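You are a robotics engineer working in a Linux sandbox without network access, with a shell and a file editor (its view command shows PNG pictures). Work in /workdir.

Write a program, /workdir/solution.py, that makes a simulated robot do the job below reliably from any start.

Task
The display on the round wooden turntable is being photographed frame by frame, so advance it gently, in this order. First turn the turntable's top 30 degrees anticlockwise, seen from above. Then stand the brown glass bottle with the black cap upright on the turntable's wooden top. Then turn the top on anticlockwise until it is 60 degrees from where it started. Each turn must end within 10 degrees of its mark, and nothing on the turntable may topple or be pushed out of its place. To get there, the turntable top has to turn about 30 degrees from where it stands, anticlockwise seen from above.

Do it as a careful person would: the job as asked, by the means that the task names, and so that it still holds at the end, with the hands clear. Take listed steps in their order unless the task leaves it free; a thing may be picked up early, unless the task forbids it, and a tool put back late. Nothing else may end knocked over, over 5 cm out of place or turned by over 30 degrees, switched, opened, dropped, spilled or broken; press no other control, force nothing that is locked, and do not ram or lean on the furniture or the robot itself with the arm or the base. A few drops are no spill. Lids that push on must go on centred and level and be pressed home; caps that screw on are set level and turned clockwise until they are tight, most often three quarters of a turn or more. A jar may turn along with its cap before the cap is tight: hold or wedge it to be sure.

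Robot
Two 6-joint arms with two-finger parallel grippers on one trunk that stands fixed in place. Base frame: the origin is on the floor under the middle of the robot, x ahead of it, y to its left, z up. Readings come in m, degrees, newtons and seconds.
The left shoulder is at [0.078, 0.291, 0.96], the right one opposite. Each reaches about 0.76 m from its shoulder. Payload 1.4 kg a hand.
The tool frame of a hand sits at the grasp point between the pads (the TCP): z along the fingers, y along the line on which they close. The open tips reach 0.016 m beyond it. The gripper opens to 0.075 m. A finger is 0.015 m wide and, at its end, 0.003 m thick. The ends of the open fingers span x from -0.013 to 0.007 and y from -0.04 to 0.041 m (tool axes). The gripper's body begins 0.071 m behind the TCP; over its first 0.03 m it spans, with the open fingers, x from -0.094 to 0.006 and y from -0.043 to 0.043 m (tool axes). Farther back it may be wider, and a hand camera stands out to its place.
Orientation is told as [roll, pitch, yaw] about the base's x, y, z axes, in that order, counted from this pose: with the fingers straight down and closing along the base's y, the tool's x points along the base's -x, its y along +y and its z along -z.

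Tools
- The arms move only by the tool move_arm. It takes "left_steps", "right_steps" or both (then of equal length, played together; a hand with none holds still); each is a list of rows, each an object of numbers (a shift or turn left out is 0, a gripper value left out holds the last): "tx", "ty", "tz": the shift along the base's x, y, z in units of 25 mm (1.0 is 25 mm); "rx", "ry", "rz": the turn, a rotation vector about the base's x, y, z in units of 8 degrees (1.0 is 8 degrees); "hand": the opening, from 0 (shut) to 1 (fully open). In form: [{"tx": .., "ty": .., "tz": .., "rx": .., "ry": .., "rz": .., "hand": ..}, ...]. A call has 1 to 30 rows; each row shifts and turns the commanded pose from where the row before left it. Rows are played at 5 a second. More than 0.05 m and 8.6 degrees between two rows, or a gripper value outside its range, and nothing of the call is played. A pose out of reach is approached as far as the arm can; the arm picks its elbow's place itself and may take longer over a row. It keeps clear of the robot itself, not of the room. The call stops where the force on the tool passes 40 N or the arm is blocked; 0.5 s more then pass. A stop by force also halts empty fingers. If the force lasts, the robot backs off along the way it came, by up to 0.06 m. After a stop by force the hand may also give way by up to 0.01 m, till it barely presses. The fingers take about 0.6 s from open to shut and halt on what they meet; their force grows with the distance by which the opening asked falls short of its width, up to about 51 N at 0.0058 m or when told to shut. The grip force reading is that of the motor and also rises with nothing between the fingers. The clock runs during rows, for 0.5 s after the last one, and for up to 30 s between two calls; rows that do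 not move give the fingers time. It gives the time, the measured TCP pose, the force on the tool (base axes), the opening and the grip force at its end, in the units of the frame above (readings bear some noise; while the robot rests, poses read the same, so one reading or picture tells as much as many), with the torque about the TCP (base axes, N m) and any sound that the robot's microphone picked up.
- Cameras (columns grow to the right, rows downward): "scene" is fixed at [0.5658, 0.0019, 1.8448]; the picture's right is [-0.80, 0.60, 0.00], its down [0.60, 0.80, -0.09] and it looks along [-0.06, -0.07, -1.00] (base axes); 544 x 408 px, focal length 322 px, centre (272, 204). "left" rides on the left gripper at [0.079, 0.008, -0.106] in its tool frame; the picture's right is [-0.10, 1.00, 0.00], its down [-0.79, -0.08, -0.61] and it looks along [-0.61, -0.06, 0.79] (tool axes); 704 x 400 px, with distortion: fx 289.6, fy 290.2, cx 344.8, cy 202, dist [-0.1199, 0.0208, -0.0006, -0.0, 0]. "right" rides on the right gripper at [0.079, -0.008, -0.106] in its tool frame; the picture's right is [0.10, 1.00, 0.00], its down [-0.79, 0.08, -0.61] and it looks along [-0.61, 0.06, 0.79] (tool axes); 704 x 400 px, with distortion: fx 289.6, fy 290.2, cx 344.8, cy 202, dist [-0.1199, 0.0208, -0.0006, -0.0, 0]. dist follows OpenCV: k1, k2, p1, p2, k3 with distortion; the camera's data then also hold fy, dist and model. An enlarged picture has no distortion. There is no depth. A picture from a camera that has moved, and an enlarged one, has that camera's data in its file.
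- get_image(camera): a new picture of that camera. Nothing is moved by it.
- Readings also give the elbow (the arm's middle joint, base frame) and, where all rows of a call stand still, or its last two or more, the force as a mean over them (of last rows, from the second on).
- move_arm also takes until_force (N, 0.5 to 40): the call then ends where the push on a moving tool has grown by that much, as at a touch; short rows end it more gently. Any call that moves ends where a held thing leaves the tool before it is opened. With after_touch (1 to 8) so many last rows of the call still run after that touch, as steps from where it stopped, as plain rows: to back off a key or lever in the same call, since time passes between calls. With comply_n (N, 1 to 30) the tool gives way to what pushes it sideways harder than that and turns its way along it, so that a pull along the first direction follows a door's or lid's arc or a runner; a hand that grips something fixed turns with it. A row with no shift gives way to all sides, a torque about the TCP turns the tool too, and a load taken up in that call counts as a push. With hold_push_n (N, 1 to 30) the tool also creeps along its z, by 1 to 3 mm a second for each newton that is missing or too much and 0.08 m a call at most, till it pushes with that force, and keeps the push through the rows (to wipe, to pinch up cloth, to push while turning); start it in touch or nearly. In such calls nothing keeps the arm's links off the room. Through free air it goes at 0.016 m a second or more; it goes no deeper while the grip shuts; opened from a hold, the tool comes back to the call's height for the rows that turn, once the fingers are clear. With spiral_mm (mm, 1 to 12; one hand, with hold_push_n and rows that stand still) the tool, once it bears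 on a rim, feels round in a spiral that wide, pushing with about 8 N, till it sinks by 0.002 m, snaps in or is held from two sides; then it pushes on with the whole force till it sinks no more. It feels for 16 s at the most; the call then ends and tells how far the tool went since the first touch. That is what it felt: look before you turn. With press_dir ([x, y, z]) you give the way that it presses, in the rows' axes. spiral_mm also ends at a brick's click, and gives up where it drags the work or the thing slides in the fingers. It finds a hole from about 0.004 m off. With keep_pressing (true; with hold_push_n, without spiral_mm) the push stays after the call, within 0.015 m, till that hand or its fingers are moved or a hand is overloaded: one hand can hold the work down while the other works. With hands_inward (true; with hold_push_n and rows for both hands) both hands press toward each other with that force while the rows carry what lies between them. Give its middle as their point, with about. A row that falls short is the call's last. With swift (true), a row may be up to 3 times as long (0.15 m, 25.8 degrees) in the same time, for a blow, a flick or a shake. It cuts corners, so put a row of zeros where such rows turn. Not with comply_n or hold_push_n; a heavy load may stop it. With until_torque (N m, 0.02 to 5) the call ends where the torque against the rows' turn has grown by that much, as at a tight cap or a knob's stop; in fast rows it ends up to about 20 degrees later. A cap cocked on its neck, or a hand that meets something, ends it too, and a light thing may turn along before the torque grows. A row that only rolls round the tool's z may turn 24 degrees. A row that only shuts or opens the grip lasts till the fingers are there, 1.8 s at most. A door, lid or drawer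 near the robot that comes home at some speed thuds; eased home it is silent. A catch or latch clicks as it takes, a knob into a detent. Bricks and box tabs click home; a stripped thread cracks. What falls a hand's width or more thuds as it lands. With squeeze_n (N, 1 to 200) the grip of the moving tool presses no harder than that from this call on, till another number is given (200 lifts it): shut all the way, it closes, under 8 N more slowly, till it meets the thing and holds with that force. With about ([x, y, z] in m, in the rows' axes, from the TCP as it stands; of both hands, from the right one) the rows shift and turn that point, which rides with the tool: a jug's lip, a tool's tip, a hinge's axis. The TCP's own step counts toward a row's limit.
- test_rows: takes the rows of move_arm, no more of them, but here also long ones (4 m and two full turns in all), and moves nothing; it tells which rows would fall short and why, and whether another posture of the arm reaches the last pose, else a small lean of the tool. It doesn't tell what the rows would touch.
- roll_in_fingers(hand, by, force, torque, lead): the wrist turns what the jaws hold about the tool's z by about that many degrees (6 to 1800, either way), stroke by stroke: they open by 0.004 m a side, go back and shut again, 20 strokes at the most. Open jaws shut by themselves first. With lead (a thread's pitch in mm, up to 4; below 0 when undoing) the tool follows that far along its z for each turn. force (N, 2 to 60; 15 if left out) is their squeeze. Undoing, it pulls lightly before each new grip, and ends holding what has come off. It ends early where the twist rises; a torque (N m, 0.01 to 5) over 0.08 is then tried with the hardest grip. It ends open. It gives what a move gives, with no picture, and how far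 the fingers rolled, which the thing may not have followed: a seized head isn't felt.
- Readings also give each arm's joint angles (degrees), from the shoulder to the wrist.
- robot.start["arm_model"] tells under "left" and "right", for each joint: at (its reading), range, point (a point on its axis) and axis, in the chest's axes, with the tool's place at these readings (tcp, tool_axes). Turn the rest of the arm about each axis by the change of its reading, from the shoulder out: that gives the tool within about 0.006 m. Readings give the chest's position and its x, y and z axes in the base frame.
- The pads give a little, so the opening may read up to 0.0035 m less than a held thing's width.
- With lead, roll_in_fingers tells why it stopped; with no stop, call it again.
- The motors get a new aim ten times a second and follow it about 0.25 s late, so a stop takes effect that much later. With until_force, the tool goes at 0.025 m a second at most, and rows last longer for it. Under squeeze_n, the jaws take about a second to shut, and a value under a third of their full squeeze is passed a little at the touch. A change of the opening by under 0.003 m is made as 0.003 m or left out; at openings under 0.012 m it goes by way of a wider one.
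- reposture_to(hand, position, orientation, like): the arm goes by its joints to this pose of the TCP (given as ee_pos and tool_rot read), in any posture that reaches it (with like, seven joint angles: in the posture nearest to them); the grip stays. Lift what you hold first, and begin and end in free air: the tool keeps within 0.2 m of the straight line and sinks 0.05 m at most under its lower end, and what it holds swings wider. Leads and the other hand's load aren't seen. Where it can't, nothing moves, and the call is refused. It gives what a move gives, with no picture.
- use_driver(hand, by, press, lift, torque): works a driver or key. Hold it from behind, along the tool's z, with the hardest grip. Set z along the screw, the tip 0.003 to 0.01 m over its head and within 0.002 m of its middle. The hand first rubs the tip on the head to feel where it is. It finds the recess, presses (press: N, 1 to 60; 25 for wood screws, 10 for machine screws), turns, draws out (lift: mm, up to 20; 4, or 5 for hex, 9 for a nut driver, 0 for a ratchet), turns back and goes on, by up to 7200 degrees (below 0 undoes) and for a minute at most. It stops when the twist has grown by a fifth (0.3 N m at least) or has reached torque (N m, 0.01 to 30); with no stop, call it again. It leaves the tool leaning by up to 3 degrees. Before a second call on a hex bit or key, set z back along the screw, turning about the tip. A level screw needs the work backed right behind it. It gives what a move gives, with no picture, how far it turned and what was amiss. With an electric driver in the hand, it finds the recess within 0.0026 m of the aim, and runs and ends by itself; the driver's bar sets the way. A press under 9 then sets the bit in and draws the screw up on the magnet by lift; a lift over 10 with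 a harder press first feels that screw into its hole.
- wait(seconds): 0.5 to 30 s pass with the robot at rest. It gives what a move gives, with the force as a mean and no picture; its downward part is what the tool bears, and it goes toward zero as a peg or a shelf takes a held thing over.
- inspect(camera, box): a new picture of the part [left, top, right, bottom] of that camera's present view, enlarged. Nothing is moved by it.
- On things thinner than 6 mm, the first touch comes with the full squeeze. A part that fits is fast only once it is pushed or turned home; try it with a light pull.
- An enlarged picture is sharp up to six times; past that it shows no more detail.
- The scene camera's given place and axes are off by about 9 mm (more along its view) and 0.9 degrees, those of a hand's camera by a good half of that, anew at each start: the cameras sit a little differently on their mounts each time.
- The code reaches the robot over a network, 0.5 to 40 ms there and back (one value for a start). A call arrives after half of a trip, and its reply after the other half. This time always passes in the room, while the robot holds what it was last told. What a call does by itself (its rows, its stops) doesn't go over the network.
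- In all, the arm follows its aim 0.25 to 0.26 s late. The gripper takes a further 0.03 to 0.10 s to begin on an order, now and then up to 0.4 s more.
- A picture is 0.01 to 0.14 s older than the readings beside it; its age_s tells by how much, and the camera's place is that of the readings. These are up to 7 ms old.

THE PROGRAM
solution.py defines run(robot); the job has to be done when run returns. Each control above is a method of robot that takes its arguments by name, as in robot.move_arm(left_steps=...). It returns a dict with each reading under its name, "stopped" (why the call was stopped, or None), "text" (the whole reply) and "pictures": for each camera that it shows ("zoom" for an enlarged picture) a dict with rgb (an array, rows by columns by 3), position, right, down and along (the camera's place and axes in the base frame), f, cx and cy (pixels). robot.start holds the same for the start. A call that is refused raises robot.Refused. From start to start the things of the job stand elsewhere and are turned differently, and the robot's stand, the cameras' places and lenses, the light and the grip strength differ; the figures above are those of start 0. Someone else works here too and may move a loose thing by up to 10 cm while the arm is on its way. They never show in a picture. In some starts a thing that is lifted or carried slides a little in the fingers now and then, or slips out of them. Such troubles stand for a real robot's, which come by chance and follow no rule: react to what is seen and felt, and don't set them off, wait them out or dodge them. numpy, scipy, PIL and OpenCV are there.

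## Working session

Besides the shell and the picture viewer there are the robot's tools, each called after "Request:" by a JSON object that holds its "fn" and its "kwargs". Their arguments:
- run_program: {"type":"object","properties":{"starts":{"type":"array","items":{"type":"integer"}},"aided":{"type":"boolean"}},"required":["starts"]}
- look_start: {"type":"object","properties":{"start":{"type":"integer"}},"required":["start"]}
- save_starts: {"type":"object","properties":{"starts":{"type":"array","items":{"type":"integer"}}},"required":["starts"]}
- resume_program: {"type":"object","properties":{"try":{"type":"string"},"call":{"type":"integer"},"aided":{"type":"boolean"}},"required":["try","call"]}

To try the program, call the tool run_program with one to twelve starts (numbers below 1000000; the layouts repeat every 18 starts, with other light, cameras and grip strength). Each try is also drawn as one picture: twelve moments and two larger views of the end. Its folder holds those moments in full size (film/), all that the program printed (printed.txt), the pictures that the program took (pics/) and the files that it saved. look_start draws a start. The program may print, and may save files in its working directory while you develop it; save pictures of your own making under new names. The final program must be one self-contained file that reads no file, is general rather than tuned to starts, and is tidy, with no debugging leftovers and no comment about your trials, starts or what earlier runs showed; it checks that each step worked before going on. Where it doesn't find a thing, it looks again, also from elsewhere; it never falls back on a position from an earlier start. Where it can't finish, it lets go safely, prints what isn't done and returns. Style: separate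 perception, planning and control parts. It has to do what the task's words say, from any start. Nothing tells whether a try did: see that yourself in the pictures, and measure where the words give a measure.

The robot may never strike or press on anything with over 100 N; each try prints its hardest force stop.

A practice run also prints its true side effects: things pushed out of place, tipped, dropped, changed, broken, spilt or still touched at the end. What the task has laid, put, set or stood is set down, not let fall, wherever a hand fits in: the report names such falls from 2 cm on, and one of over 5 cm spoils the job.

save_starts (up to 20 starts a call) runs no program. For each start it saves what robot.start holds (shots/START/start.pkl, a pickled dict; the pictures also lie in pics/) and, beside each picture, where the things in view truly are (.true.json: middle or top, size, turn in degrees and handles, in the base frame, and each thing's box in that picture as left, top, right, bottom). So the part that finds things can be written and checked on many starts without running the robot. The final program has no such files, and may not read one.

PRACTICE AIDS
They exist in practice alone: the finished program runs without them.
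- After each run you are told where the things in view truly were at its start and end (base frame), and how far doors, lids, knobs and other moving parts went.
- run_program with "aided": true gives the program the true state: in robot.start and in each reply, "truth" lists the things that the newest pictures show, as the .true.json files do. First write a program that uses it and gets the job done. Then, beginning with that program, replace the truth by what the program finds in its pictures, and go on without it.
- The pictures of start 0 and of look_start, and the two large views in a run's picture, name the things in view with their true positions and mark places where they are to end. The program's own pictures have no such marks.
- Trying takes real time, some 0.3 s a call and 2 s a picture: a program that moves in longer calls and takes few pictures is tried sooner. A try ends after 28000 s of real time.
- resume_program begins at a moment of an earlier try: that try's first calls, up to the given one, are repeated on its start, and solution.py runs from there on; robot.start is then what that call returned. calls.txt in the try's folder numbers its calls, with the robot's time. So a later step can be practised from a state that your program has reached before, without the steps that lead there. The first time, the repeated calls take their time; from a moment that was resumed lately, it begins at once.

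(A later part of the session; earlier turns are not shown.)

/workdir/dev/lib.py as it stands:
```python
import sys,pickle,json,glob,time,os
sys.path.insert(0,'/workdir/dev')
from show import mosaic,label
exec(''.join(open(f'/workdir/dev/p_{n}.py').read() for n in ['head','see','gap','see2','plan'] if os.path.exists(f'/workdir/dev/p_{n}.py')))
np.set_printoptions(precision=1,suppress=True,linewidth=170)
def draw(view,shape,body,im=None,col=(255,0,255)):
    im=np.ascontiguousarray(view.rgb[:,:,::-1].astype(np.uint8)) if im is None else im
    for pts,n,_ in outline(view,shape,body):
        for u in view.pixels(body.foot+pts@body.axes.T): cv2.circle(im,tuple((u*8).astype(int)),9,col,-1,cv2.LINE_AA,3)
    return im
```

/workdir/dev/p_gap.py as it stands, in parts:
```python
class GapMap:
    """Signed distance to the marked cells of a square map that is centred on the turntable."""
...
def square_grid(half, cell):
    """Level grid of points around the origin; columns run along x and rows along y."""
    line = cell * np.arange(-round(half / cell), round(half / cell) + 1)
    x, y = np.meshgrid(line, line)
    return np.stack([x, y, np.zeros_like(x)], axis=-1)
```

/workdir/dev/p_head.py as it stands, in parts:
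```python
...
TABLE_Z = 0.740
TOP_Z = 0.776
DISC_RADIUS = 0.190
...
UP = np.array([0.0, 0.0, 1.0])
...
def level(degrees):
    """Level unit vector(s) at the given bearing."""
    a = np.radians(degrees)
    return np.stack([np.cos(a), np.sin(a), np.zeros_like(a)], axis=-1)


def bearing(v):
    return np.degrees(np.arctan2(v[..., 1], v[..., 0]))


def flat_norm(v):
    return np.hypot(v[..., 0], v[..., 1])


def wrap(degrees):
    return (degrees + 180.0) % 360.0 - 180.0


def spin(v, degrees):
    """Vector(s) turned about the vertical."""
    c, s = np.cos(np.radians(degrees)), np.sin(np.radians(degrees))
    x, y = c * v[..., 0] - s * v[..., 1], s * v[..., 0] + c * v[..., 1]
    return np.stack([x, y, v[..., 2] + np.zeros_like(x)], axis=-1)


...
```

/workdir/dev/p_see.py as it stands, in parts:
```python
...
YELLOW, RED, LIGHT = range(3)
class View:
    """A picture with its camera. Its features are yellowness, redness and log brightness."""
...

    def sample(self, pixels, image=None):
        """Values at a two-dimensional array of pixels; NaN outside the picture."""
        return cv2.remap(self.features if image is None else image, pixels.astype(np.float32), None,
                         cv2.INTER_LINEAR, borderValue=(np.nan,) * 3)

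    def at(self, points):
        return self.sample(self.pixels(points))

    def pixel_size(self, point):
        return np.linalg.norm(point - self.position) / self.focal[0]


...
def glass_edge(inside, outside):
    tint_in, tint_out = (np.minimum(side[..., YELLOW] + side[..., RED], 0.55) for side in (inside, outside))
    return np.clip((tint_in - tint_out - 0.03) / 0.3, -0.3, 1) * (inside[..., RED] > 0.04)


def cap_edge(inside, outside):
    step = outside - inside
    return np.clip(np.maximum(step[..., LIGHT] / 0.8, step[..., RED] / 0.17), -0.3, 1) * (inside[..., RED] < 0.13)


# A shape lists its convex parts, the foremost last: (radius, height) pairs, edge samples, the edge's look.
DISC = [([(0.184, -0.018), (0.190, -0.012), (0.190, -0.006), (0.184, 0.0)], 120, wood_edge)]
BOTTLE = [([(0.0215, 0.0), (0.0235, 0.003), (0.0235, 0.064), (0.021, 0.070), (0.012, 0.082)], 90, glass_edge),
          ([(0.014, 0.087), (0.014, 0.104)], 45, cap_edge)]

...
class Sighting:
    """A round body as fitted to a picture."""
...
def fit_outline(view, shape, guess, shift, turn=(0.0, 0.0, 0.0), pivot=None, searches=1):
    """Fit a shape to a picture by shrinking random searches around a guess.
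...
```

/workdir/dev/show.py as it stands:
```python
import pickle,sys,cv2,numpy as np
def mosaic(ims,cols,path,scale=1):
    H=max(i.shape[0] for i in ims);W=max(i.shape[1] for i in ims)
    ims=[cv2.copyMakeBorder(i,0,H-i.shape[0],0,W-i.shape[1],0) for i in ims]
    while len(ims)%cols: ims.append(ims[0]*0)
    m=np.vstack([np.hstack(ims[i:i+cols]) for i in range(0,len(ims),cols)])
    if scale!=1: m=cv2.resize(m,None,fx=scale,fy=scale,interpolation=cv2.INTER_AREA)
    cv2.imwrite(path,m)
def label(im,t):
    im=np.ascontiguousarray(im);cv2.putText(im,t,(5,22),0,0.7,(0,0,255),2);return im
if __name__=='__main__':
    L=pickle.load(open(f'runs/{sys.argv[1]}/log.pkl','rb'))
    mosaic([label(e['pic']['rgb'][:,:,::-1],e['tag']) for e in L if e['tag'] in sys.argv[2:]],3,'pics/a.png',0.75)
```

View /workdir/pics/a.png

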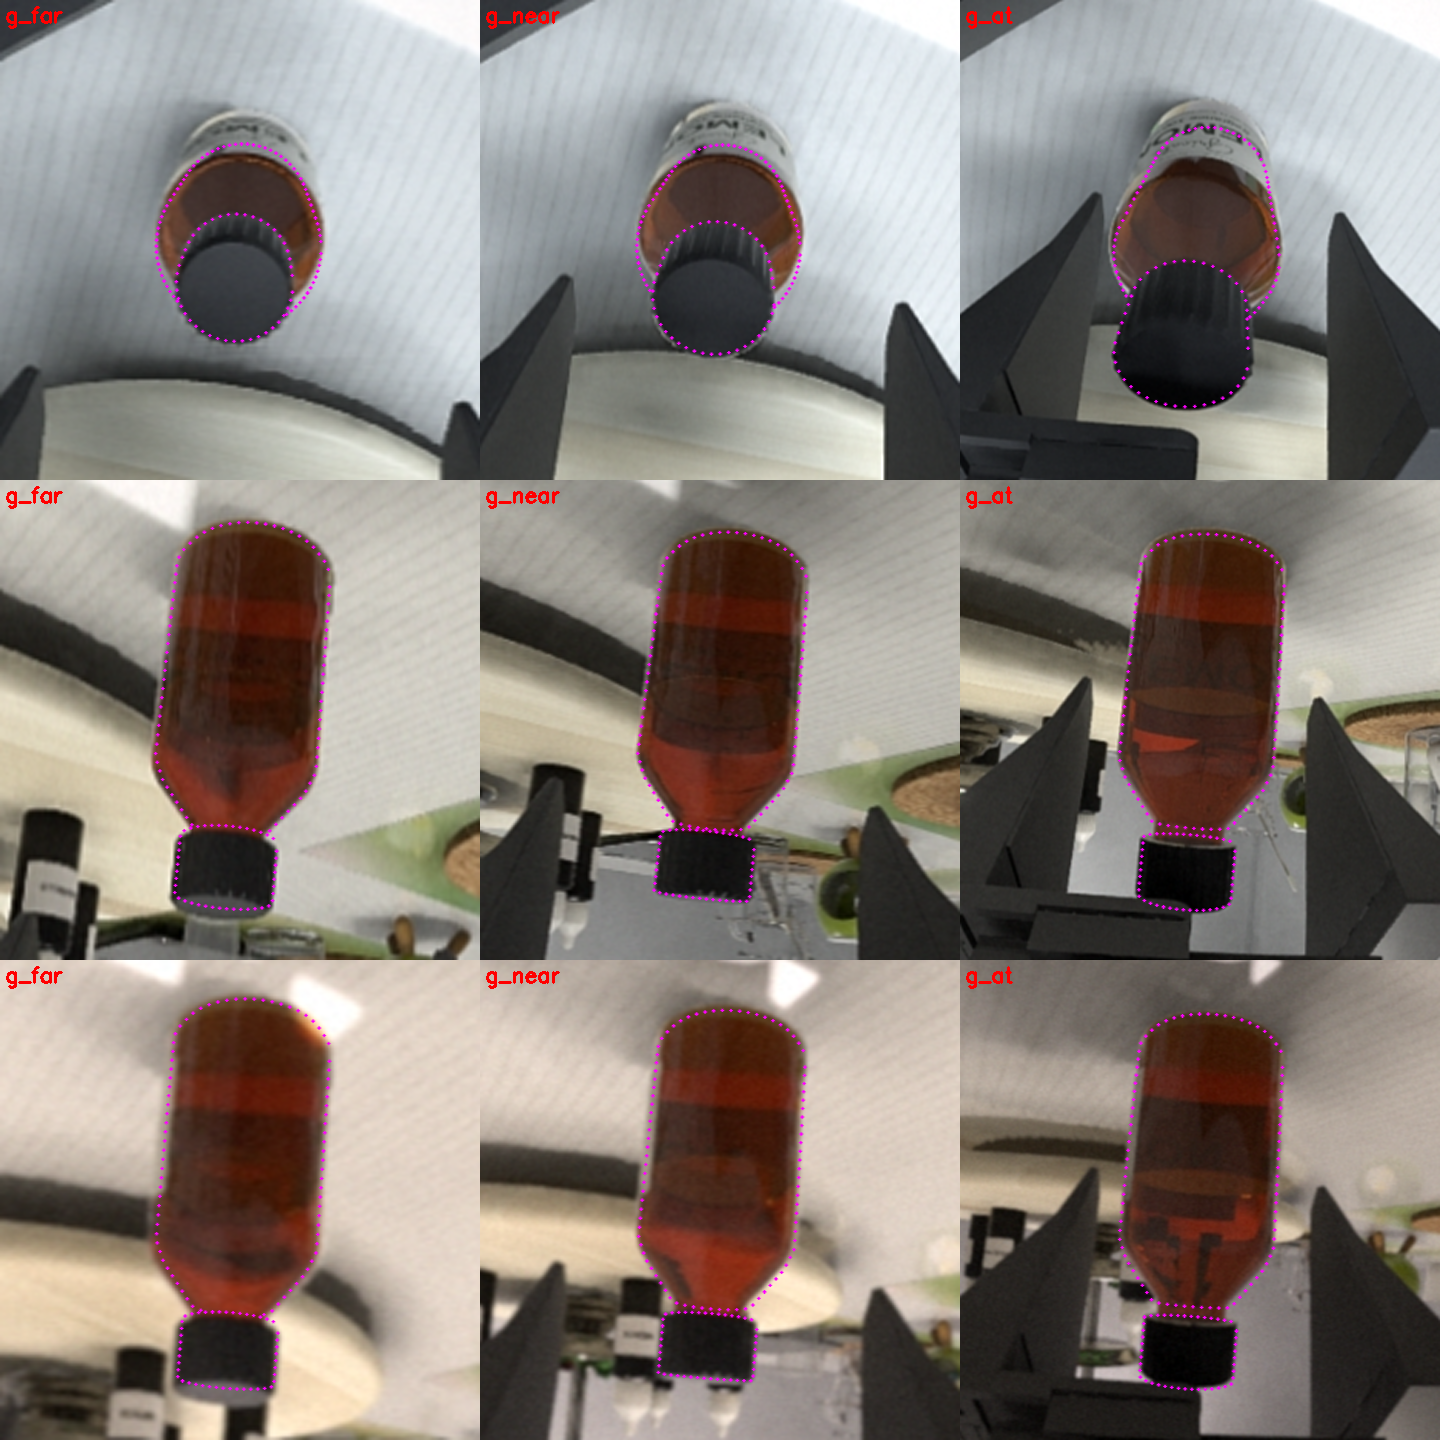

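```bash
cd /workdir && python3 - <<'E'
s=open('dev/p_see.py').read()
s=s.replace('''    step = outside - inside
    return np.clip(np.maximum(step[..., LIGHT] / 0.8, step[..., RED] / 0.17), -0.3, 1) * (inside[..., RED] < 0.13)''','''    lighter = np.maximum(outside[..., LIGHT], 4.0) - np.maximum(inside[..., LIGHT], 4.0)
    redder = outside[..., RED] - inside[..., RED]
    return np.clip(np.maximum(lighter / 0.6, redder / 0.17), -0.3, 1) * (inside[..., RED] < 0.13)''')
s=s.replace('''BOTTLE = [([(0.0215, 0.0), (0.0235, 0.003), (0.0235, 0.064), (0.021, 0.070), (0.012, 0.082)], 90, glass_edge),
          ([(0.014, 0.087), (0.014, 0.104)], 45, cap_edge)]''','''BOTTLE = [([(0.0215, 0.0), (0.0235, 0.003), (0.0235, 0.058)], 70, glass_edge),
          ([(0.0235, 0.058), (0.0235, 0.064), (0.021, 0.070), (0.012, 0.082)], 60, glass_edge),
          ([(0.014, 0.087), (0.014, 0.104)], 45, cap_edge)]''')
s=s.replace("(tint_in - tint_out - 0.03) / 0.3","(tint_in - tint_out) / 0.3")
open('dev/p_see.py','w').write(s)
E
cat > dev/p_see2.py <<'E'


def ring_mean(image, cell, inner, outer):
    """Mean of a map over a ring round each cell; cells with NaN are left out."""
    radius = flat_norm(square_grid(outer, cell))
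    ring = ((radius >= inner) & (radius <= outer)).astype(np.float32)
    total, count = (cv2.filter2D(part.astype(np.float32), -1, ring, borderType=cv2.BORDER_CONSTANT)
                    for part in (np.nan_to_num(image), np.isfinite(image)))
    return np.where(count > 0.3 * ring.sum(), total / np.maximum(count, 1), np.nan)


def peaks(scores, cell, spacing, count):
    """Indices of the highest local maxima of a map."""
    scores = np.nan_to_num(scores, nan=-9.0)
    found = np.argwhere((scores == ndimage.maximum_filter(scores, int(spacing / cell))) & (scores > 0))
    return sorted(map(tuple, found), key=lambda index: -scores[index])[:count]


def disc_candidates(view):
    """Places that look like a pale wooden ring round a dark stand, best first."""
    cell = 0.008
    grid = square_grid(0.8, cell) + [0.5, 0.0, TOP_Z]
    seen = view.at(grid)
    yellow, light = np.clip(seen[..., YELLOW], -0.1, 0.25), np.minimum(seen[..., LIGHT], 5.2)
    contrast = ring_mean(light, cell, 0.135, 0.18) - ring_mean(light, cell, 0.0, 0.07)
    roughness = np.sqrt(np.abs(ring_mean(light ** 2, cell, 0.145, 0.18) - ring_mean(light, cell, 0.145, 0.18) ** 2))
    wooden = ring_mean(yellow, cell, 0.15, 0.185) - ring_mean(yellow, cell, 0.2, 0.22)
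    scores = np.minimum(contrast, 1.0) - roughness + 8 * wooden
    return [grid[index] for index in peaks(scores, cell, 0.15, 3)]


def bottle_candidates(view, centre):
    """Feet of what looks like brown glass on or near the turntable, best first."""
    cell, shoulder = 0.004, 0.07
    grid = square_grid(0.6, cell)
    feet = centre + grid - (TOP_Z - TABLE_Z) * (flat_norm(grid) > DISC_RADIUS)[..., None] * UP
    seen = view.at(feet + shoulder * UP)
    red = np.clip(seen[..., RED], 0, 0.25)
    scores = ring_mean(red, cell, 0.0, 0.026) - ring_mean(red, cell, 0.036, 0.05) - 0.01
    return [feet[index] for index in peaks(scores * (flat_norm(grid) > 0.115), cell, 0.06, 4)]
E
cat > dev/t7.py <<'E'
from lib import *
for n in range(38):
    st=pickle.load(open(f'shots/{n}/start.pkl','rb'));T={t['name']:t for t in json.load(open(f'shots/{n}/pics/000_scene.true.json'))['things']}
    v=View(st['pictures']['scene']);c=np.array(T['turntable top']['centre']);c[2]=TOP_Z
    C=disc_candidates(v)
    F=[fit_outline(v,DISC,Sighting(x),(0.015,0.015,0.015)) for x in C]
    d=max(F,key=lambda b:b.score)
    out=f"{n} coarse {1000*flat_norm(C[0]-d.foot):.0f} sc {[round(f.score,2) for f in F]} err {(d.foot-c)*1000}"
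    B=bottle_candidates(v,d.foot)
    G=[fit_outline(v,BOTTLE,Sighting(x),(0.012,0.012,0.0)) for x in B]
    if 'lemon fragrance bottle' in T:
        m=np.array(T['lemon fragrance bottle']['centre'])-0.05*UP
        out+=' | '+' '.join(f"{g.score:.2f}:{1000*np.linalg.norm(g.foot-d.foot-(m-c)):.0f}" for g in G)
    else: out+=' | hidden '+' '.join(f"{g.score:.2f}" for g in G)
    print(out)
E
python3 dev/t7.py
```

```text
0 coarse 4 sc [0.98, 0.49, 0.56] err [-13.2  -6.8  16.9] | 0.83:3 0.83:3 0.22:540 0.36:608
1 coarse 10 sc [0.88, 0.37, 0.55] err [ 2.  -4.9 -2.5] | 0.78:4 0.17:670 0.18:636 0.34:338
2 coarse 576 sc [0.31, 0.4, 0.33] err [-243.   505.1   -7.4] | 0.91:573 0.28:837 0.11:643 0.21:446
3 coarse 7 sc [0.82, 0.34, 0.31] err [-10.   -9.7  11. ] | 0.96:4 0.13:504 0.29:561 0.46:438
4 coarse 6 sc [0.84, 0.5, 0.22] err [-8.6 -5.4  7.7] | 0.74:6 0.47:424 0.17:584 0.19:214
5 coarse 18 sc [0.97, 0.27, 0.33] err [-4.4  8.9 29.7] | 0.67:5 0.26:498 0.17:664 0.24:515
6 coarse 446 sc [0.47, 0.78, 0.43] err [-7.6 -9.1 30.7] | 0.81:9 0.46:384 0.18:540 0.33:122
7 coarse 9 sc [0.95, 0.45, 0.37] err [ 0.2 -1.4 16.6] | 0.72:3 0.11:440 0.13:411 0.39:294
8 coarse 8 sc [0.57, 0.48, 0.34] err [-5.8 -3.2 18.1] | 0.80:3 0.05:563 0.24:182 0.22:536
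9 coarse 4 sc [0.89, 0.28, 0.53] err [-25.6 -11.   17.3] | 0.65:7 0.49:433 0.30:628 0.33:702
10 coarse 4 sc [0.99, 0.39, 0.41] err [14.9 10.3 12.5] | 0.74:5 0.29:568 0.50:499 0.23:626
11 coarse 6 sc [0.69, 0.44, 0.21] err [-15.2  -6.2  49.8] | 0.78:13 0.15:276 0.20:234 0.21:637
12 coarse 3 sc [0.96, 0.47, 0.47] err [-13.7  -8.2  17.3] | 0.97:6 0.36:229 0.48:679 0.32:672
13 coarse 6 sc [0.92, 0.23, 0.28] err [-11.3   8.2  26.8] | 0.95:3 0.11:560 0.26:241 0.24:273
14 coarse 1 sc [0.98, 0.33, 0.46] err [6.4 4.6 0.5] | 0.96:3 0.41:517 0.18:634 0.34:259
15 coarse 7 sc [0.79, 0.5, 0.47] err [ 13.8 -22.4  21.5] | 0.77:10 0.35:204 0.42:469 0.24:194
16 coarse 9 sc [0.72, 0.53, 0.28] err [-13.2  10.7  42.7] | 0.13:585 0.78:12 0.20:610 0.36:257
17 coarse 8 sc [0.88, 0.32, 0.39] err [ -9.9 -11.5  11.2] | 0.36:322 0.56:5 0.55:5 0.14:641
18 coarse 3 sc [0.98, 0.32, 0.46] err [17.8  3.  14.9] | 0.83:2 0.31:567 0.52:378 0.45:200
19 coarse 8 sc [0.87, 0.46, 0.17] err [-2.5  5.7  9.5] | 0.79:5 0.22:372 0.19:470 0.27:370
20 coarse 8 sc [0.74, 0.33, 0.2] err [12.6  3.9 19.4] | 0.11:551 0.73:5 0.21:268 0.33:229
21 coarse 4 sc [0.86, 0.16, 0.35] err [1.3 0.2 0.2] | 0.72:4 0.17:499 0.19:557 0.17:588
22 coarse 10 sc [0.93, 0.33, 0.22] err [-15.5   7.1  25.9] | 0.97:5 0.19:600 0.31:606 0.47:679
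23 coarse 4 sc [0.93, 0.26, 0.45] err [-1.  -8.  19.9] | 0.97:4 0.10:459 0.37:535 0.20:359
24 coarse 3 sc [0.94, 0.51, 0.36] err [ 1.8  9.8 13.6] | 0.70:1 0.21:177 0.19:189 0.22:519
25 coarse 6 sc [0.87, 0.3, 0.39] err [-23.8  -5.1  12.3] | 0.09:398 0.12:614 0.76:4 0.46:503
26 coarse 3 sc [0.97, 0.5, 0.51] err [-9.3 -2.2 13.5] | 0.93:6 0.24:609 0.49:608 0.33:622
27 coarse 8 sc [0.75, 0.47, 0.61] err [21.9  6.2 21.4] | 0.75:11 0.20:577 0.35:146 0.17:568
28 coarse 7 sc [0.86, 0.32, 0.6] err [-3.1 -1.3 18.1] | 0.13:476 0.73:8 0.18:645 0.47:499
29 coarse 12 sc [0.89, 0.32, 0.52] err [11.2  1.4 32.7] | 0.91:6 0.36:341 0.10:605 0.34:476
30 coarse 5 sc [0.98, 0.24, 0.36] err [  7.6 -13.1  19.5] | 0.10:505 0.75:6 0.15:529 0.34:158
31 coarse 3 sc [0.7, 0.33, 0.44] err [-22.4  -8.1  19. ] | 0.63:5 0.15:504 0.20:649 0.21:640
32 coarse 5 sc [0.8, 0.51, 0.62] err [-15.1   3.9  20.6] | 0.67:9 0.17:652 0.16:629 0.31:259
33 coarse 7 sc [0.7, 0.53, 0.45] err [-11.1 -25.6  11.5] | 0.73:6 0.31:195 0.15:690 0.15:666
34 coarse 5 sc [0.78, 0.48, 0.28] err [ 3.8  0.7 13.4] | 0.65:8 0.15:586 0.28:207 0.20:290
35 coarse 8 sc [0.9, 0.22, 0.4] err [ 7.9 20.  34. ] | 0.88:2 0.15:546 0.12:522 0.15:401
36 coarse 10 sc [0.92, 0.38, 0.55] err [-3.6 -1.2 17.3] | 0.87:7 0.20:198 0.24:146 0.16:132
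37 coarse 5 sc [0.77, 0.26, 0.42] err [11.2  5.8  9.4] | 0.14:348 0.79:4 0.44:482 0.19:328
```

```bash
cd /workdir && cat > dev/t8.py <<'E'
from lib import *
ims=[]
for n in [2,6,8]:
    st=pickle.load(open(f'shots/{n}/start.pkl','rb'));T={t['name']:t for t in json.load(open(f'shots/{n}/pics/000_scene.true.json'))['things']}
    v=View(st['pictures']['scene']);c=np.array(T['turntable top']['centre']);c[2]=TOP_Z
    im=None
    for x in disc_candidates(v): im=draw(v,DISC,Sighting(x),im);print(n,(x-c)*1000)
    ims.append(im)
for run in ['006_start1','006_start2','006_start5']:
    for e in pickle.load(open(f'runs/{run}/log.pkl','rb')):
        if e['tag'] in('scene','disc0','t2_disc'):
            v=View(e['pic']);c=np.array(e['state']['turntable top']['centre']);c[2]=TOP_Z
            b=fit_outline(v,DISC,Sighting(c),(0.015,0.015,0.015));print(run,e['tag'],b.score,(b.foot-c)*1000)
            if e['tag']=='disc0': ims.append(draw(v,DISC,b))
mosaic(ims,3,'pics/a.png',1)
E
python3 dev/t8.py
```

```text
2 [ 12. -11.   0.]
2 [-244.  501.    0.]
2 [252. 325.   0.]
6 [-228. -397.    0.]
6 [-12.  -5.   0.]
6 [236. 331.   0.]
8 [ 2. -3.  0.]
8 [-206. -371.    0.]
8 [-254.  509.    0.]
006_start1 scene 0.8562710881233215 [ 2.1 -5.  -2.5]
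006_start1 disc0 0.851422131061554 [ 1.9 -5.2 -1.4]
006_start1 t2_disc 0.8031307458877563 [ 2.1 -4.9 -1.9]
006_start2 scene 0.2400234192609787 [  0.7 -11.6  16. ]
006_start2 disc0 0.6293825507164001 [  9.4 -12.9  23.2]
006_start2 t2_disc 0.6701391935348511 [  8.6 -13.1  26.3]
006_start5 scene 0.9733228087425232 [-4.8  8.4 29. ]
006_start5 disc0 0.7526339888572693 [-5.3  8.4 28.5]
006_start5 t2_disc 0.57957923412323 [-4.4  8.9 25.3]
```

View /workdir/pics/a.png

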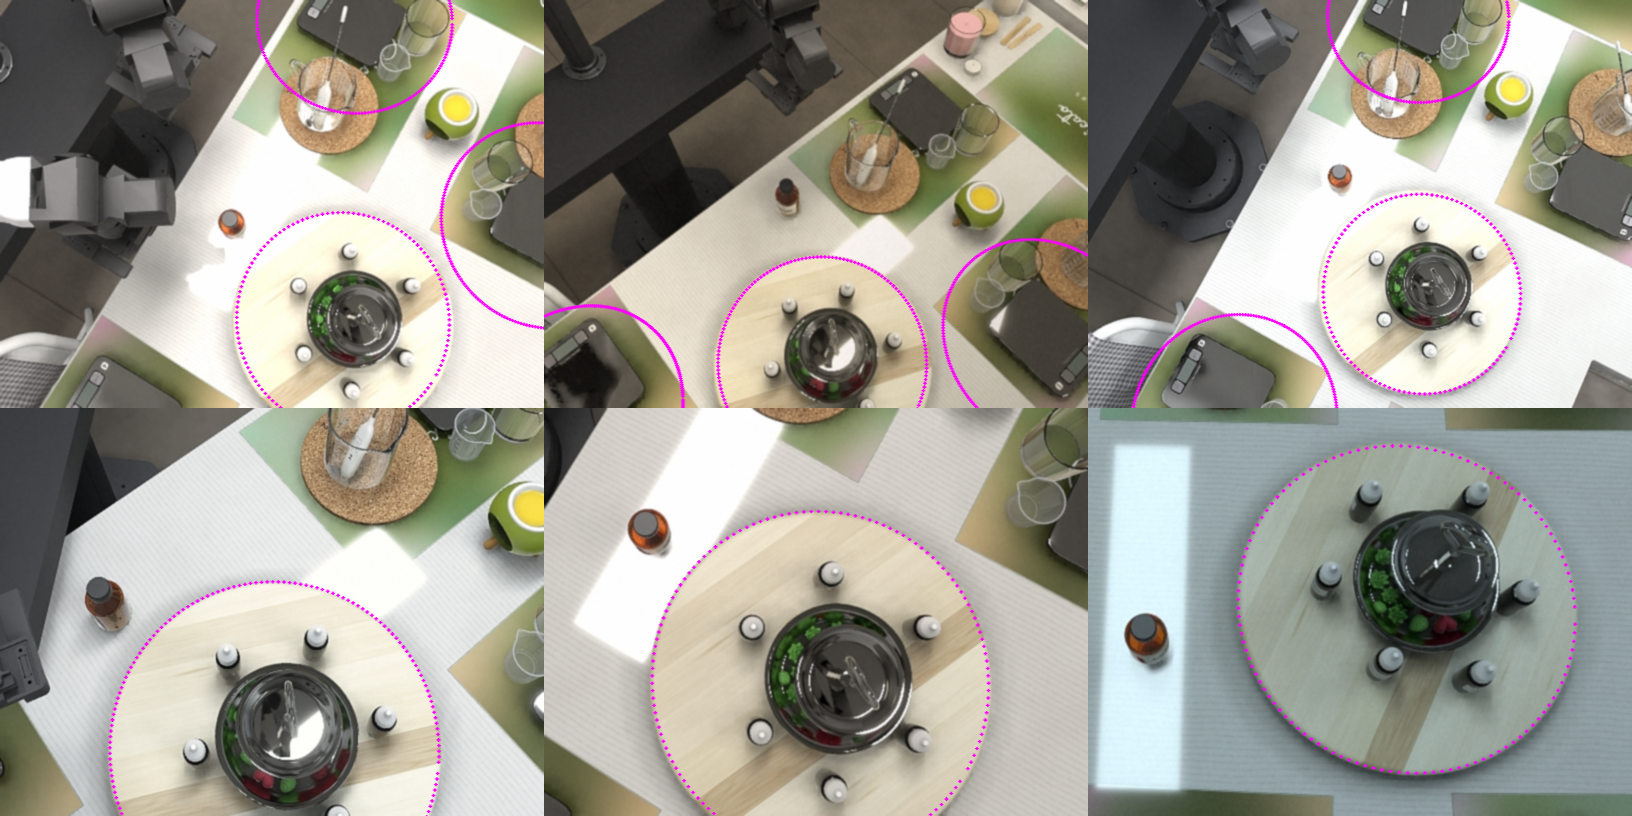

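```bash
cd /workdir && cat > dev/t8.py <<'E'
from lib import *
np.set_printoptions(precision=2)
rows=[];Z={}
for n in range(38):
    st=pickle.load(open(f'shots/{n}/start.pkl','rb'));T={t['name']:t for t in json.load(open(f'shots/{n}/pics/000_scene.true.json'))['things']}
    view=View(st['pictures']['scene']);c=np.array(T['turntable top']['centre']);c[2]=TOP_Z
    cell = 0.008
    grid = square_grid(0.8, cell) + [0.5, 0.0, TOP_Z]
    seen = view.at(grid)
    yellow, light = np.clip(seen[..., YELLOW], -0.1, 0.25), np.minimum(seen[..., LIGHT], 5.2)
    contrast = ring_mean(light, cell, 0.135, 0.18) - ring_mean(light, cell, 0.0, 0.07)
    roughness = np.sqrt(np.abs(ring_mean(light ** 2, cell, 0.145, 0.18) - ring_mean(light, cell, 0.145, 0.18) ** 2))
    yr = np.sqrt(np.abs(ring_mean(seen[...,0] ** 2, cell, 0.145, 0.18) - ring_mean(seen[...,0], cell, 0.145, 0.18) ** 2))
    wooden = ring_mean(yellow, cell, 0.15, 0.185) - ring_mean(yellow, cell, 0.2, 0.22)
    scores = np.minimum(contrast, 0.8) - roughness - 4*yr + 5 * wooden
    P=peaks(scores+1,cell,.15,4)
    for i in P: rows.append([flat_norm(grid[i]-c)<.06,contrast[i],roughness[i],yr[i],wooden[i],scores[i]])
    if n!=2:
      for R in(.19,.192,.194):
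        sh=[([(R,-.018),(R,-.002),(R-.002,0)],120,wood_edge)]
        Z.setdefault(R,[]).append(fit_outline(view,sh,Sighting(c),(.015,.015,.02)).foot[2]-TOP_Z)
rows=np.array(rows,float)
for k in(1,0): r=rows[rows[:,0]==k];print(len(r));print(np.percentile(r,[0,10,50,90,100],axis=0)[:,1:])
for R in Z: print(R,np.mean(Z[R])*1000,np.std(Z[R])*1000)
E
python3 dev/t8.py
```

```text
38
[[0.73 0.   0.03 0.05 0.44]
 [0.75 0.   0.03 0.06 0.88]
 [0.88 0.01 0.03 0.09 1.11]
 [1.02 0.06 0.04 0.1  1.16]
 [1.11 0.46 0.05 0.11 1.22]]
114
[[-0.01  0.    0.   -0.04 -0.08]
 [ 0.03  0.03  0.01 -0.01  0.08]
 [ 0.6   0.21  0.05  0.02  0.2 ]
 [ 0.82  0.5   0.12  0.09  0.39]
 [ 1.04  0.6   0.13  0.14  0.84]]
0.19 8.83281269646014 12.658448101448359
0.192 0.7527305124448586 12.264503126820703
0.194 -7.713080030163629 11.82967750194283
```

```bash
cd /workdir && python3 - <<'E'
s=open('dev/p_see.py').read()
s=s.replace("[(0.184, -0.018), (0.190, -0.012), (0.190, -0.006), (0.184, 0.0)]","[(0.188, -0.018), (0.191, -0.015), (0.191, -0.003), (0.188, 0.0)]")
open('dev/p_see.py','w').write(s)
s=open('dev/p_see2.py').read()
a=s.index('def disc_candidates');b=s.index('def bottle_candidates')
s=s[:a]+'''def disc_candidates(view):
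    """Places that look like an even, pale wooden ring round a dark stand, best first."""
    cell = 0.008
    grid = square_grid(0.8, cell) + [0.5, 0.0, TOP_Z]
    seen = view.at(grid)
    yellow, light = seen[..., YELLOW], np.minimum(seen[..., LIGHT], 5.2)

    def unevenness(image):
        return np.sqrt(np.abs(ring_mean(image ** 2, cell, 0.145, 0.18) - ring_mean(image, cell, 0.145, 0.18) ** 2))

    contrast = ring_mean(light, cell, 0.135, 0.18) - ring_mean(light, cell, 0.0, 0.07)
    pale = np.clip(yellow, -0.1, 0.25)
    wooden = ring_mean(pale, cell, 0.15, 0.185) - ring_mean(pale, cell, 0.2, 0.22)
    scores = np.minimum(contrast, 0.8) - unevenness(light) - 4 * unevenness(yellow) + 5 * wooden
    return [grid[index] for index in peaks(scores * (contrast > 0.3), cell, 0.15, 3)]


'''+s[b:]+'''

def disk(radius):
    return (flat_norm(square_grid(radius, 1.0)) <= radius).astype(np.uint8)


def off_wood(view, centre):
    """Mask of the picture's dark things on the top, with their light caps and labels."""
    wood = np.nanmedian(view.at(centre + 0.165 * level(np.arange(0.0, 360, 2))[None])[..., LIGHT])
    dark = (view.features[..., LIGHT] < wood - 0.6).astype(np.uint8)
    closed = cv2.morphologyEx(dark, cv2.MORPH_CLOSE, disk(round(0.009 / view.pixel_size(centre))))
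    return ndimage.binary_fill_holes(closed).astype(np.float32)


def display_map(view, centre):
    """Where things stand on the top. What the camera can't see counts as taken, but for the edge."""
    cell = 0.002
    grid = square_grid(0.3, cell)
    mask, out = off_wood(view, centre), flat_norm(grid)
    taken = np.min([view.sample(view.pixels(centre + grid + height * UP), mask) for height in (0.004, 0.035)], axis=0)
    marked = np.where(np.isnan(taken), out < 0.135, taken > 0.5) & (out < DISC_RADIUS - 0.012)
    return GapMap(ndimage.binary_opening(marked, disk(2)) | (out < 0.08), cell)


def clutter_map(view, centre):
    """Where the coloured mats of the work places lie round the turntable."""
    cell = 0.01
    grid = square_grid(0.7, cell)
    seen, out = view.at(centre + grid - (TOP_Z - TABLE_Z) * UP), flat_norm(grid)
    cloth = np.nanmedian(seen[(out > 0.21) & (out < 0.24)], axis=0)
    coloured = (seen[..., YELLOW] > cloth[YELLOW] + 0.1) & (seen[..., LIGHT] > cloth[LIGHT] - 0.9) & (out > 0.215)
    mats = cv2.morphologyEx(coloured.astype(np.uint8), cv2.MORPH_CLOSE, disk(2))
    marked = np.zeros_like(mats)
    for contour in cv2.findContours(mats, cv2.RETR_EXTERNAL, cv2.CHAIN_APPROX_SIMPLE)[0]:
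        if cv2.contourArea(contour) * cell ** 2 > 0.006:
            cv2.fillPoly(marked, [contour], 1)
    return GapMap(ndimage.binary_closing(marked, disk(6)) | (marked > 0), cell)


def wood_grain(view, centre):
    """The top's pattern, unrolled: rows are radii and columns half degrees. Zero where it is covered."""
    ring = np.arange(0.115, 0.183, 0.002)[:, None, None] * level(np.arange(0.0, 360, 0.5))
    pixels = view.pixels(centre + ring)
    covered = cv2.dilate(off_wood(view, centre), disk(round(0.012 / view.pixel_size(centre))))
    weight = (view.sample(pixels, covered) < 0.01).astype(float)
    seen = np.nan_to_num(view.sample(pixels))
    tone = weight * (2 * seen[..., YELLOW] - seen[..., LIGHT])

    def smooth(columns):
        total, count = (ndimage.gaussian_filter1d(part, columns, axis=1, mode="wrap") for part in (tone, weight))
        return total / np.maximum(count, 1e-6)

    return weight * np.tanh((smooth(1.5) - smooth(12.0)) / 0.04)


def turn_between(before, after):
    """Degrees by which the grain has turned anticlockwise, and how well the patterns then agree."""
    def overlap(a, b):
        return np.fft.irfft(np.fft.rfft(a).conj() * np.fft.rfft(b)).sum(0)

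    energy = overlap(before ** 2, after != 0) * overlap(before != 0, after ** 2)
    agreement = overlap(before, after) / np.sqrt(np.maximum(energy, 0.05 * energy.max()) + 1e-9)
    turns = wrap(np.arange(0.0, 360, 0.5))
    best = np.argmax(agreement * (np.abs(turns - 30) < 85))
    return turns[best], agreement[best]
'''
open('dev/p_see2.py','w').write(s)
E
cat > dev/t9.py <<'E'
from lib import *
ims=[]
for run in ['006_start1','006_start2','006_start5']:
    ref=None
    for e in pickle.load(open(f'runs/{run}/log.pkl','rb')):
        v=View(e['pic']);c=np.array(e['state']['turntable top']['centre']);c[2]=TOP_Z
        if e['tag'] in('scene','disc0','t1_disc','disc2','t2_disc'):
            b=fit_outline(v,DISC,Sighting(c),(0.015,0.015,0.015))
            im=np.ascontiguousarray(v.rgb[:,:,::-1].astype(np.uint8))
            if e['tag']=='scene':
                m=clutter_map(v,b.foot);g=square_grid(.7,.01)
                for p in v.pixels(b.foot+g[np.abs(m.gaps+.01)<.006]-.036*UP): cv2.circle(im,tuple(p.astype(int)),2,(255,0,255),-1)
                ims.append(im);continue
            w=wood_grain(v,b.foot)
            if ref is None: ref=w
            print(run,e['tag'],round(b.score,2),e['state']['turntable top']['now']-155,turn_between(ref,w))
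            if e['tag'] in('disc0','t2_disc'):
                m=display_map(v,b.foot);g=square_grid(.3,.002)
                for p in v.pixels(b.foot+g[np.abs(m.gaps+.002)<.001]): cv2.circle(im,tuple(p.astype(int)),1,(255,0,255),-1)
                now=bearing(np.array(e['state']['turntable top']['handles'][0])-c)-155
                DYE=np.array([(0.614,-0.06,0),(0.675,-0.15,0),(0.767,-0.163,0),(0.659,0.034,0),(0.8206,-0.074,0),(0.771,0.027,0)])-np.array([0.712,-0.069,0])
                for p in v.pixels(b.foot+(spin(DYE,now)[:,None]+.014*level(np.arange(0,360.,20))).reshape(-1,3)): cv2.circle(im,tuple(p.astype(int)),1,(0,255,0),-1)
                ims.append(im)
mosaic(ims,3,'pics/a.png',1)
E
python3 dev/t9.py
```

```text
006_start1 disc0 0.9 0.0 (np.float64(0.0), np.float64(1.0))
006_start1 t1_disc 0.72 31.30000000000001 (np.float64(31.0), np.float64(0.905557743148418))
006_start1 disc2 0.7 30.400000000000006 (np.float64(30.0), np.float64(0.8287498651179405))
006_start1 t2_disc 0.81 59.900000000000006 (np.float64(60.5), np.float64(0.8898063329652782))
006_start2 disc0 0.71 0.0 (np.float64(0.0), np.float64(1.0))
006_start2 t1_disc 0.72 30.900000000000006 (np.float64(31.0), np.float64(0.8555020009079317))
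006_start2 disc2 0.63 30.69999999999999 (np.float64(30.5), np.float64(0.7816132820780904))
006_start2 t2_disc 0.71 60.099999999999994 (np.float64(60.5), np.float64(0.6635709681626956))
006_start5 disc0 0.78 0.0 (np.float64(0.0), np.float64(0.9999999999999997))
006_start5 t1_disc 0.82 0.0 (np.float64(0.0), np.float64(0.945078515050039))
006_start5 disc2 0.74 -0.5999999999999943 (np.float64(-0.5), np.float64(0.915139911553361))
006_start5 t2_disc 0.72 20.400000000000006 (np.float64(20.0), np.float64(0.8426835390807252))
```

View /workdir/pics/a.png

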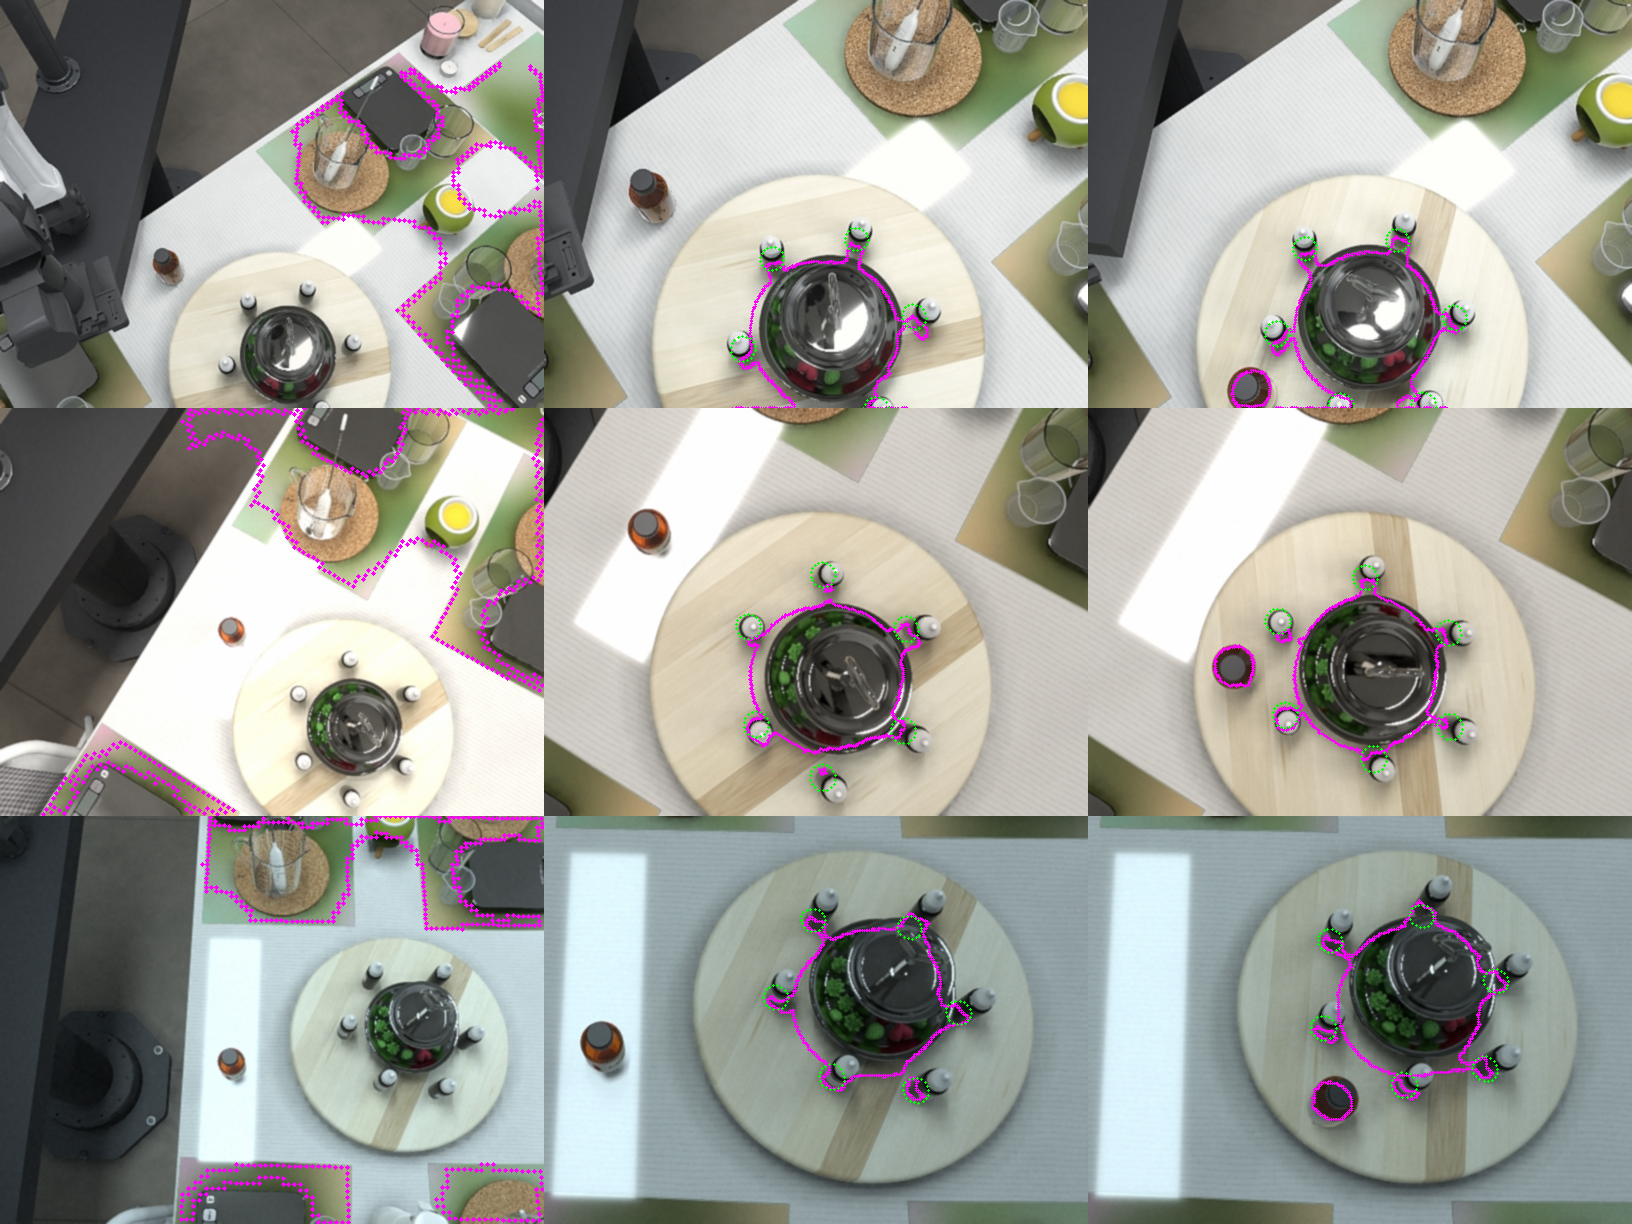

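```bash
cd /workdir && python3 - <<'E'
s=open('dev/p_see2.py').read()
a=s.index('def off_wood');b=s.index('def clutter_map')
s=s[:a]+'''def covered_wood(view, centre):
    """Where the camera sees something else than the top's wood: dark things and colourless ones."""
    cell = 0.002
    grid = square_grid(0.2, cell)
    seen, out = view.at(centre + grid), flat_norm(grid)
    wood = np.nanpercentile(seen[(out > 0.15) & (out < 0.18)], 30, axis=0)
    cloth = np.nanmedian(seen[(out > 0.205) & (out < 0.23)], axis=0)
    other = (seen[..., LIGHT] < wood[LIGHT] - 0.6) | (seen[..., YELLOW] < 0.45 * wood[YELLOW] + 0.55 * cloth[YELLOW])
    other = np.where(np.isnan(seen[..., LIGHT]), out < 0.135, other) & (out < DISC_RADIUS - 0.008)
    return GapMap(ndimage.binary_opening(ndimage.binary_closing(other, disk(2)), disk(3)), cell)


def display_map(view, centre):
    """Where things stand on the top: the places over which the wood is covered at every height."""
    cell = 0.002
    grid = square_grid(0.3, cell)
    covered, camera = covered_wood(view, centre), view.position - centre
    behind = [camera + (grid + height * UP - camera) * camera[2] / (camera[2] - height) for height in (0.006, 0.04)]
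    return GapMap((np.max([covered.at(points) for points in behind], axis=0) < 0.002) | (flat_norm(grid) < 0.08), cell)


'''+s[b:]
s=s.replace('''    pixels = view.pixels(centre + ring)
    covered = cv2.dilate(off_wood(view, centre), disk(round(0.012 / view.pixel_size(centre))))
    weight = (view.sample(pixels, covered) < 0.01).astype(float)
    seen = np.nan_to_num(view.sample(pixels))
    tone = weight * (2 * seen[..., YELLOW] - seen[..., LIGHT])
''','''    seen = view.at(centre + ring)
    weight = np.isfinite(seen[..., LIGHT]) * (covered_wood(view, centre).at(ring) > 0.01) * 1.0
    tone = weight * np.nan_to_num(2 * seen[..., YELLOW] - seen[..., LIGHT])
''')
s=s.replace("ndimage.binary_closing(marked, disk(6))","ndimage.binary_closing(marked, disk(9))")
open('dev/p_see2.py','w').write(s)
s=open('dev/p_see.py').read()
s=s.replace('''    def sample(self, pixels, image=None):
        """Values at a two-dimensional array of pixels; NaN outside the picture."""
        return cv2.remap(self.features if image is None else image, pixels.astype(np.float32), None,
                         cv2.INTER_LINEAR, borderValue=(np.nan,) * 3)''','''    def sample(self, pixels):
        """Features at a two-dimensional array of pixels; NaN outside the picture."""
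        return cv2.remap(self.features, pixels.astype(np.float32), None, cv2.INTER_LINEAR, borderValue=(np.nan,) * 3)''')
open('dev/p_see.py','w').write(s)
E
sed -i "s/if e\['tag'\]=='scene':/if e['tag']=='scene':\n                continue/; s/np.abs(m.gaps+.002)<.001/np.abs(m.gaps+.002)<.0005/" dev/t9.py; python3 dev/t9.py
```

```text
006_start1 disc0 0.9 0.0 (np.float64(0.0), np.float64(0.9999999999999999))
006_start1 t1_disc 0.72 31.30000000000001 (np.float64(31.0), np.float64(0.9069397241920971))
006_start1 disc2 0.7 30.400000000000006 (np.float64(30.0), np.float64(0.8218713550365597))
006_start1 t2_disc 0.81 59.900000000000006 (np.float64(60.5), np.float64(0.8671083784920126))
006_start2 disc0 0.71 0.0 (np.float64(0.0), np.float64(1.0))
006_start2 t1_disc 0.72 30.900000000000006 (np.float64(31.0), np.float64(0.8572831450990713))
006_start2 disc2 0.63 30.69999999999999 (np.float64(30.5), np.float64(0.7811854877143737))
006_start2 t2_disc 0.71 60.099999999999994 (np.float64(60.5), np.float64(0.6495514566882362))
006_start5 disc0 0.78 0.0 (np.float64(0.0), np.float64(0.9999999999999999))
006_start5 t1_disc 0.82 0.0 (np.float64(0.0), np.float64(0.947108458530537))
006_start5 disc2 0.74 -0.5999999999999943 (np.float64(-0.5), np.float64(0.9000815423066392))
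006_start5 t2_disc 0.72 20.400000000000006 (np.float64(20.0), np.float64(0.8657734533855012))
```

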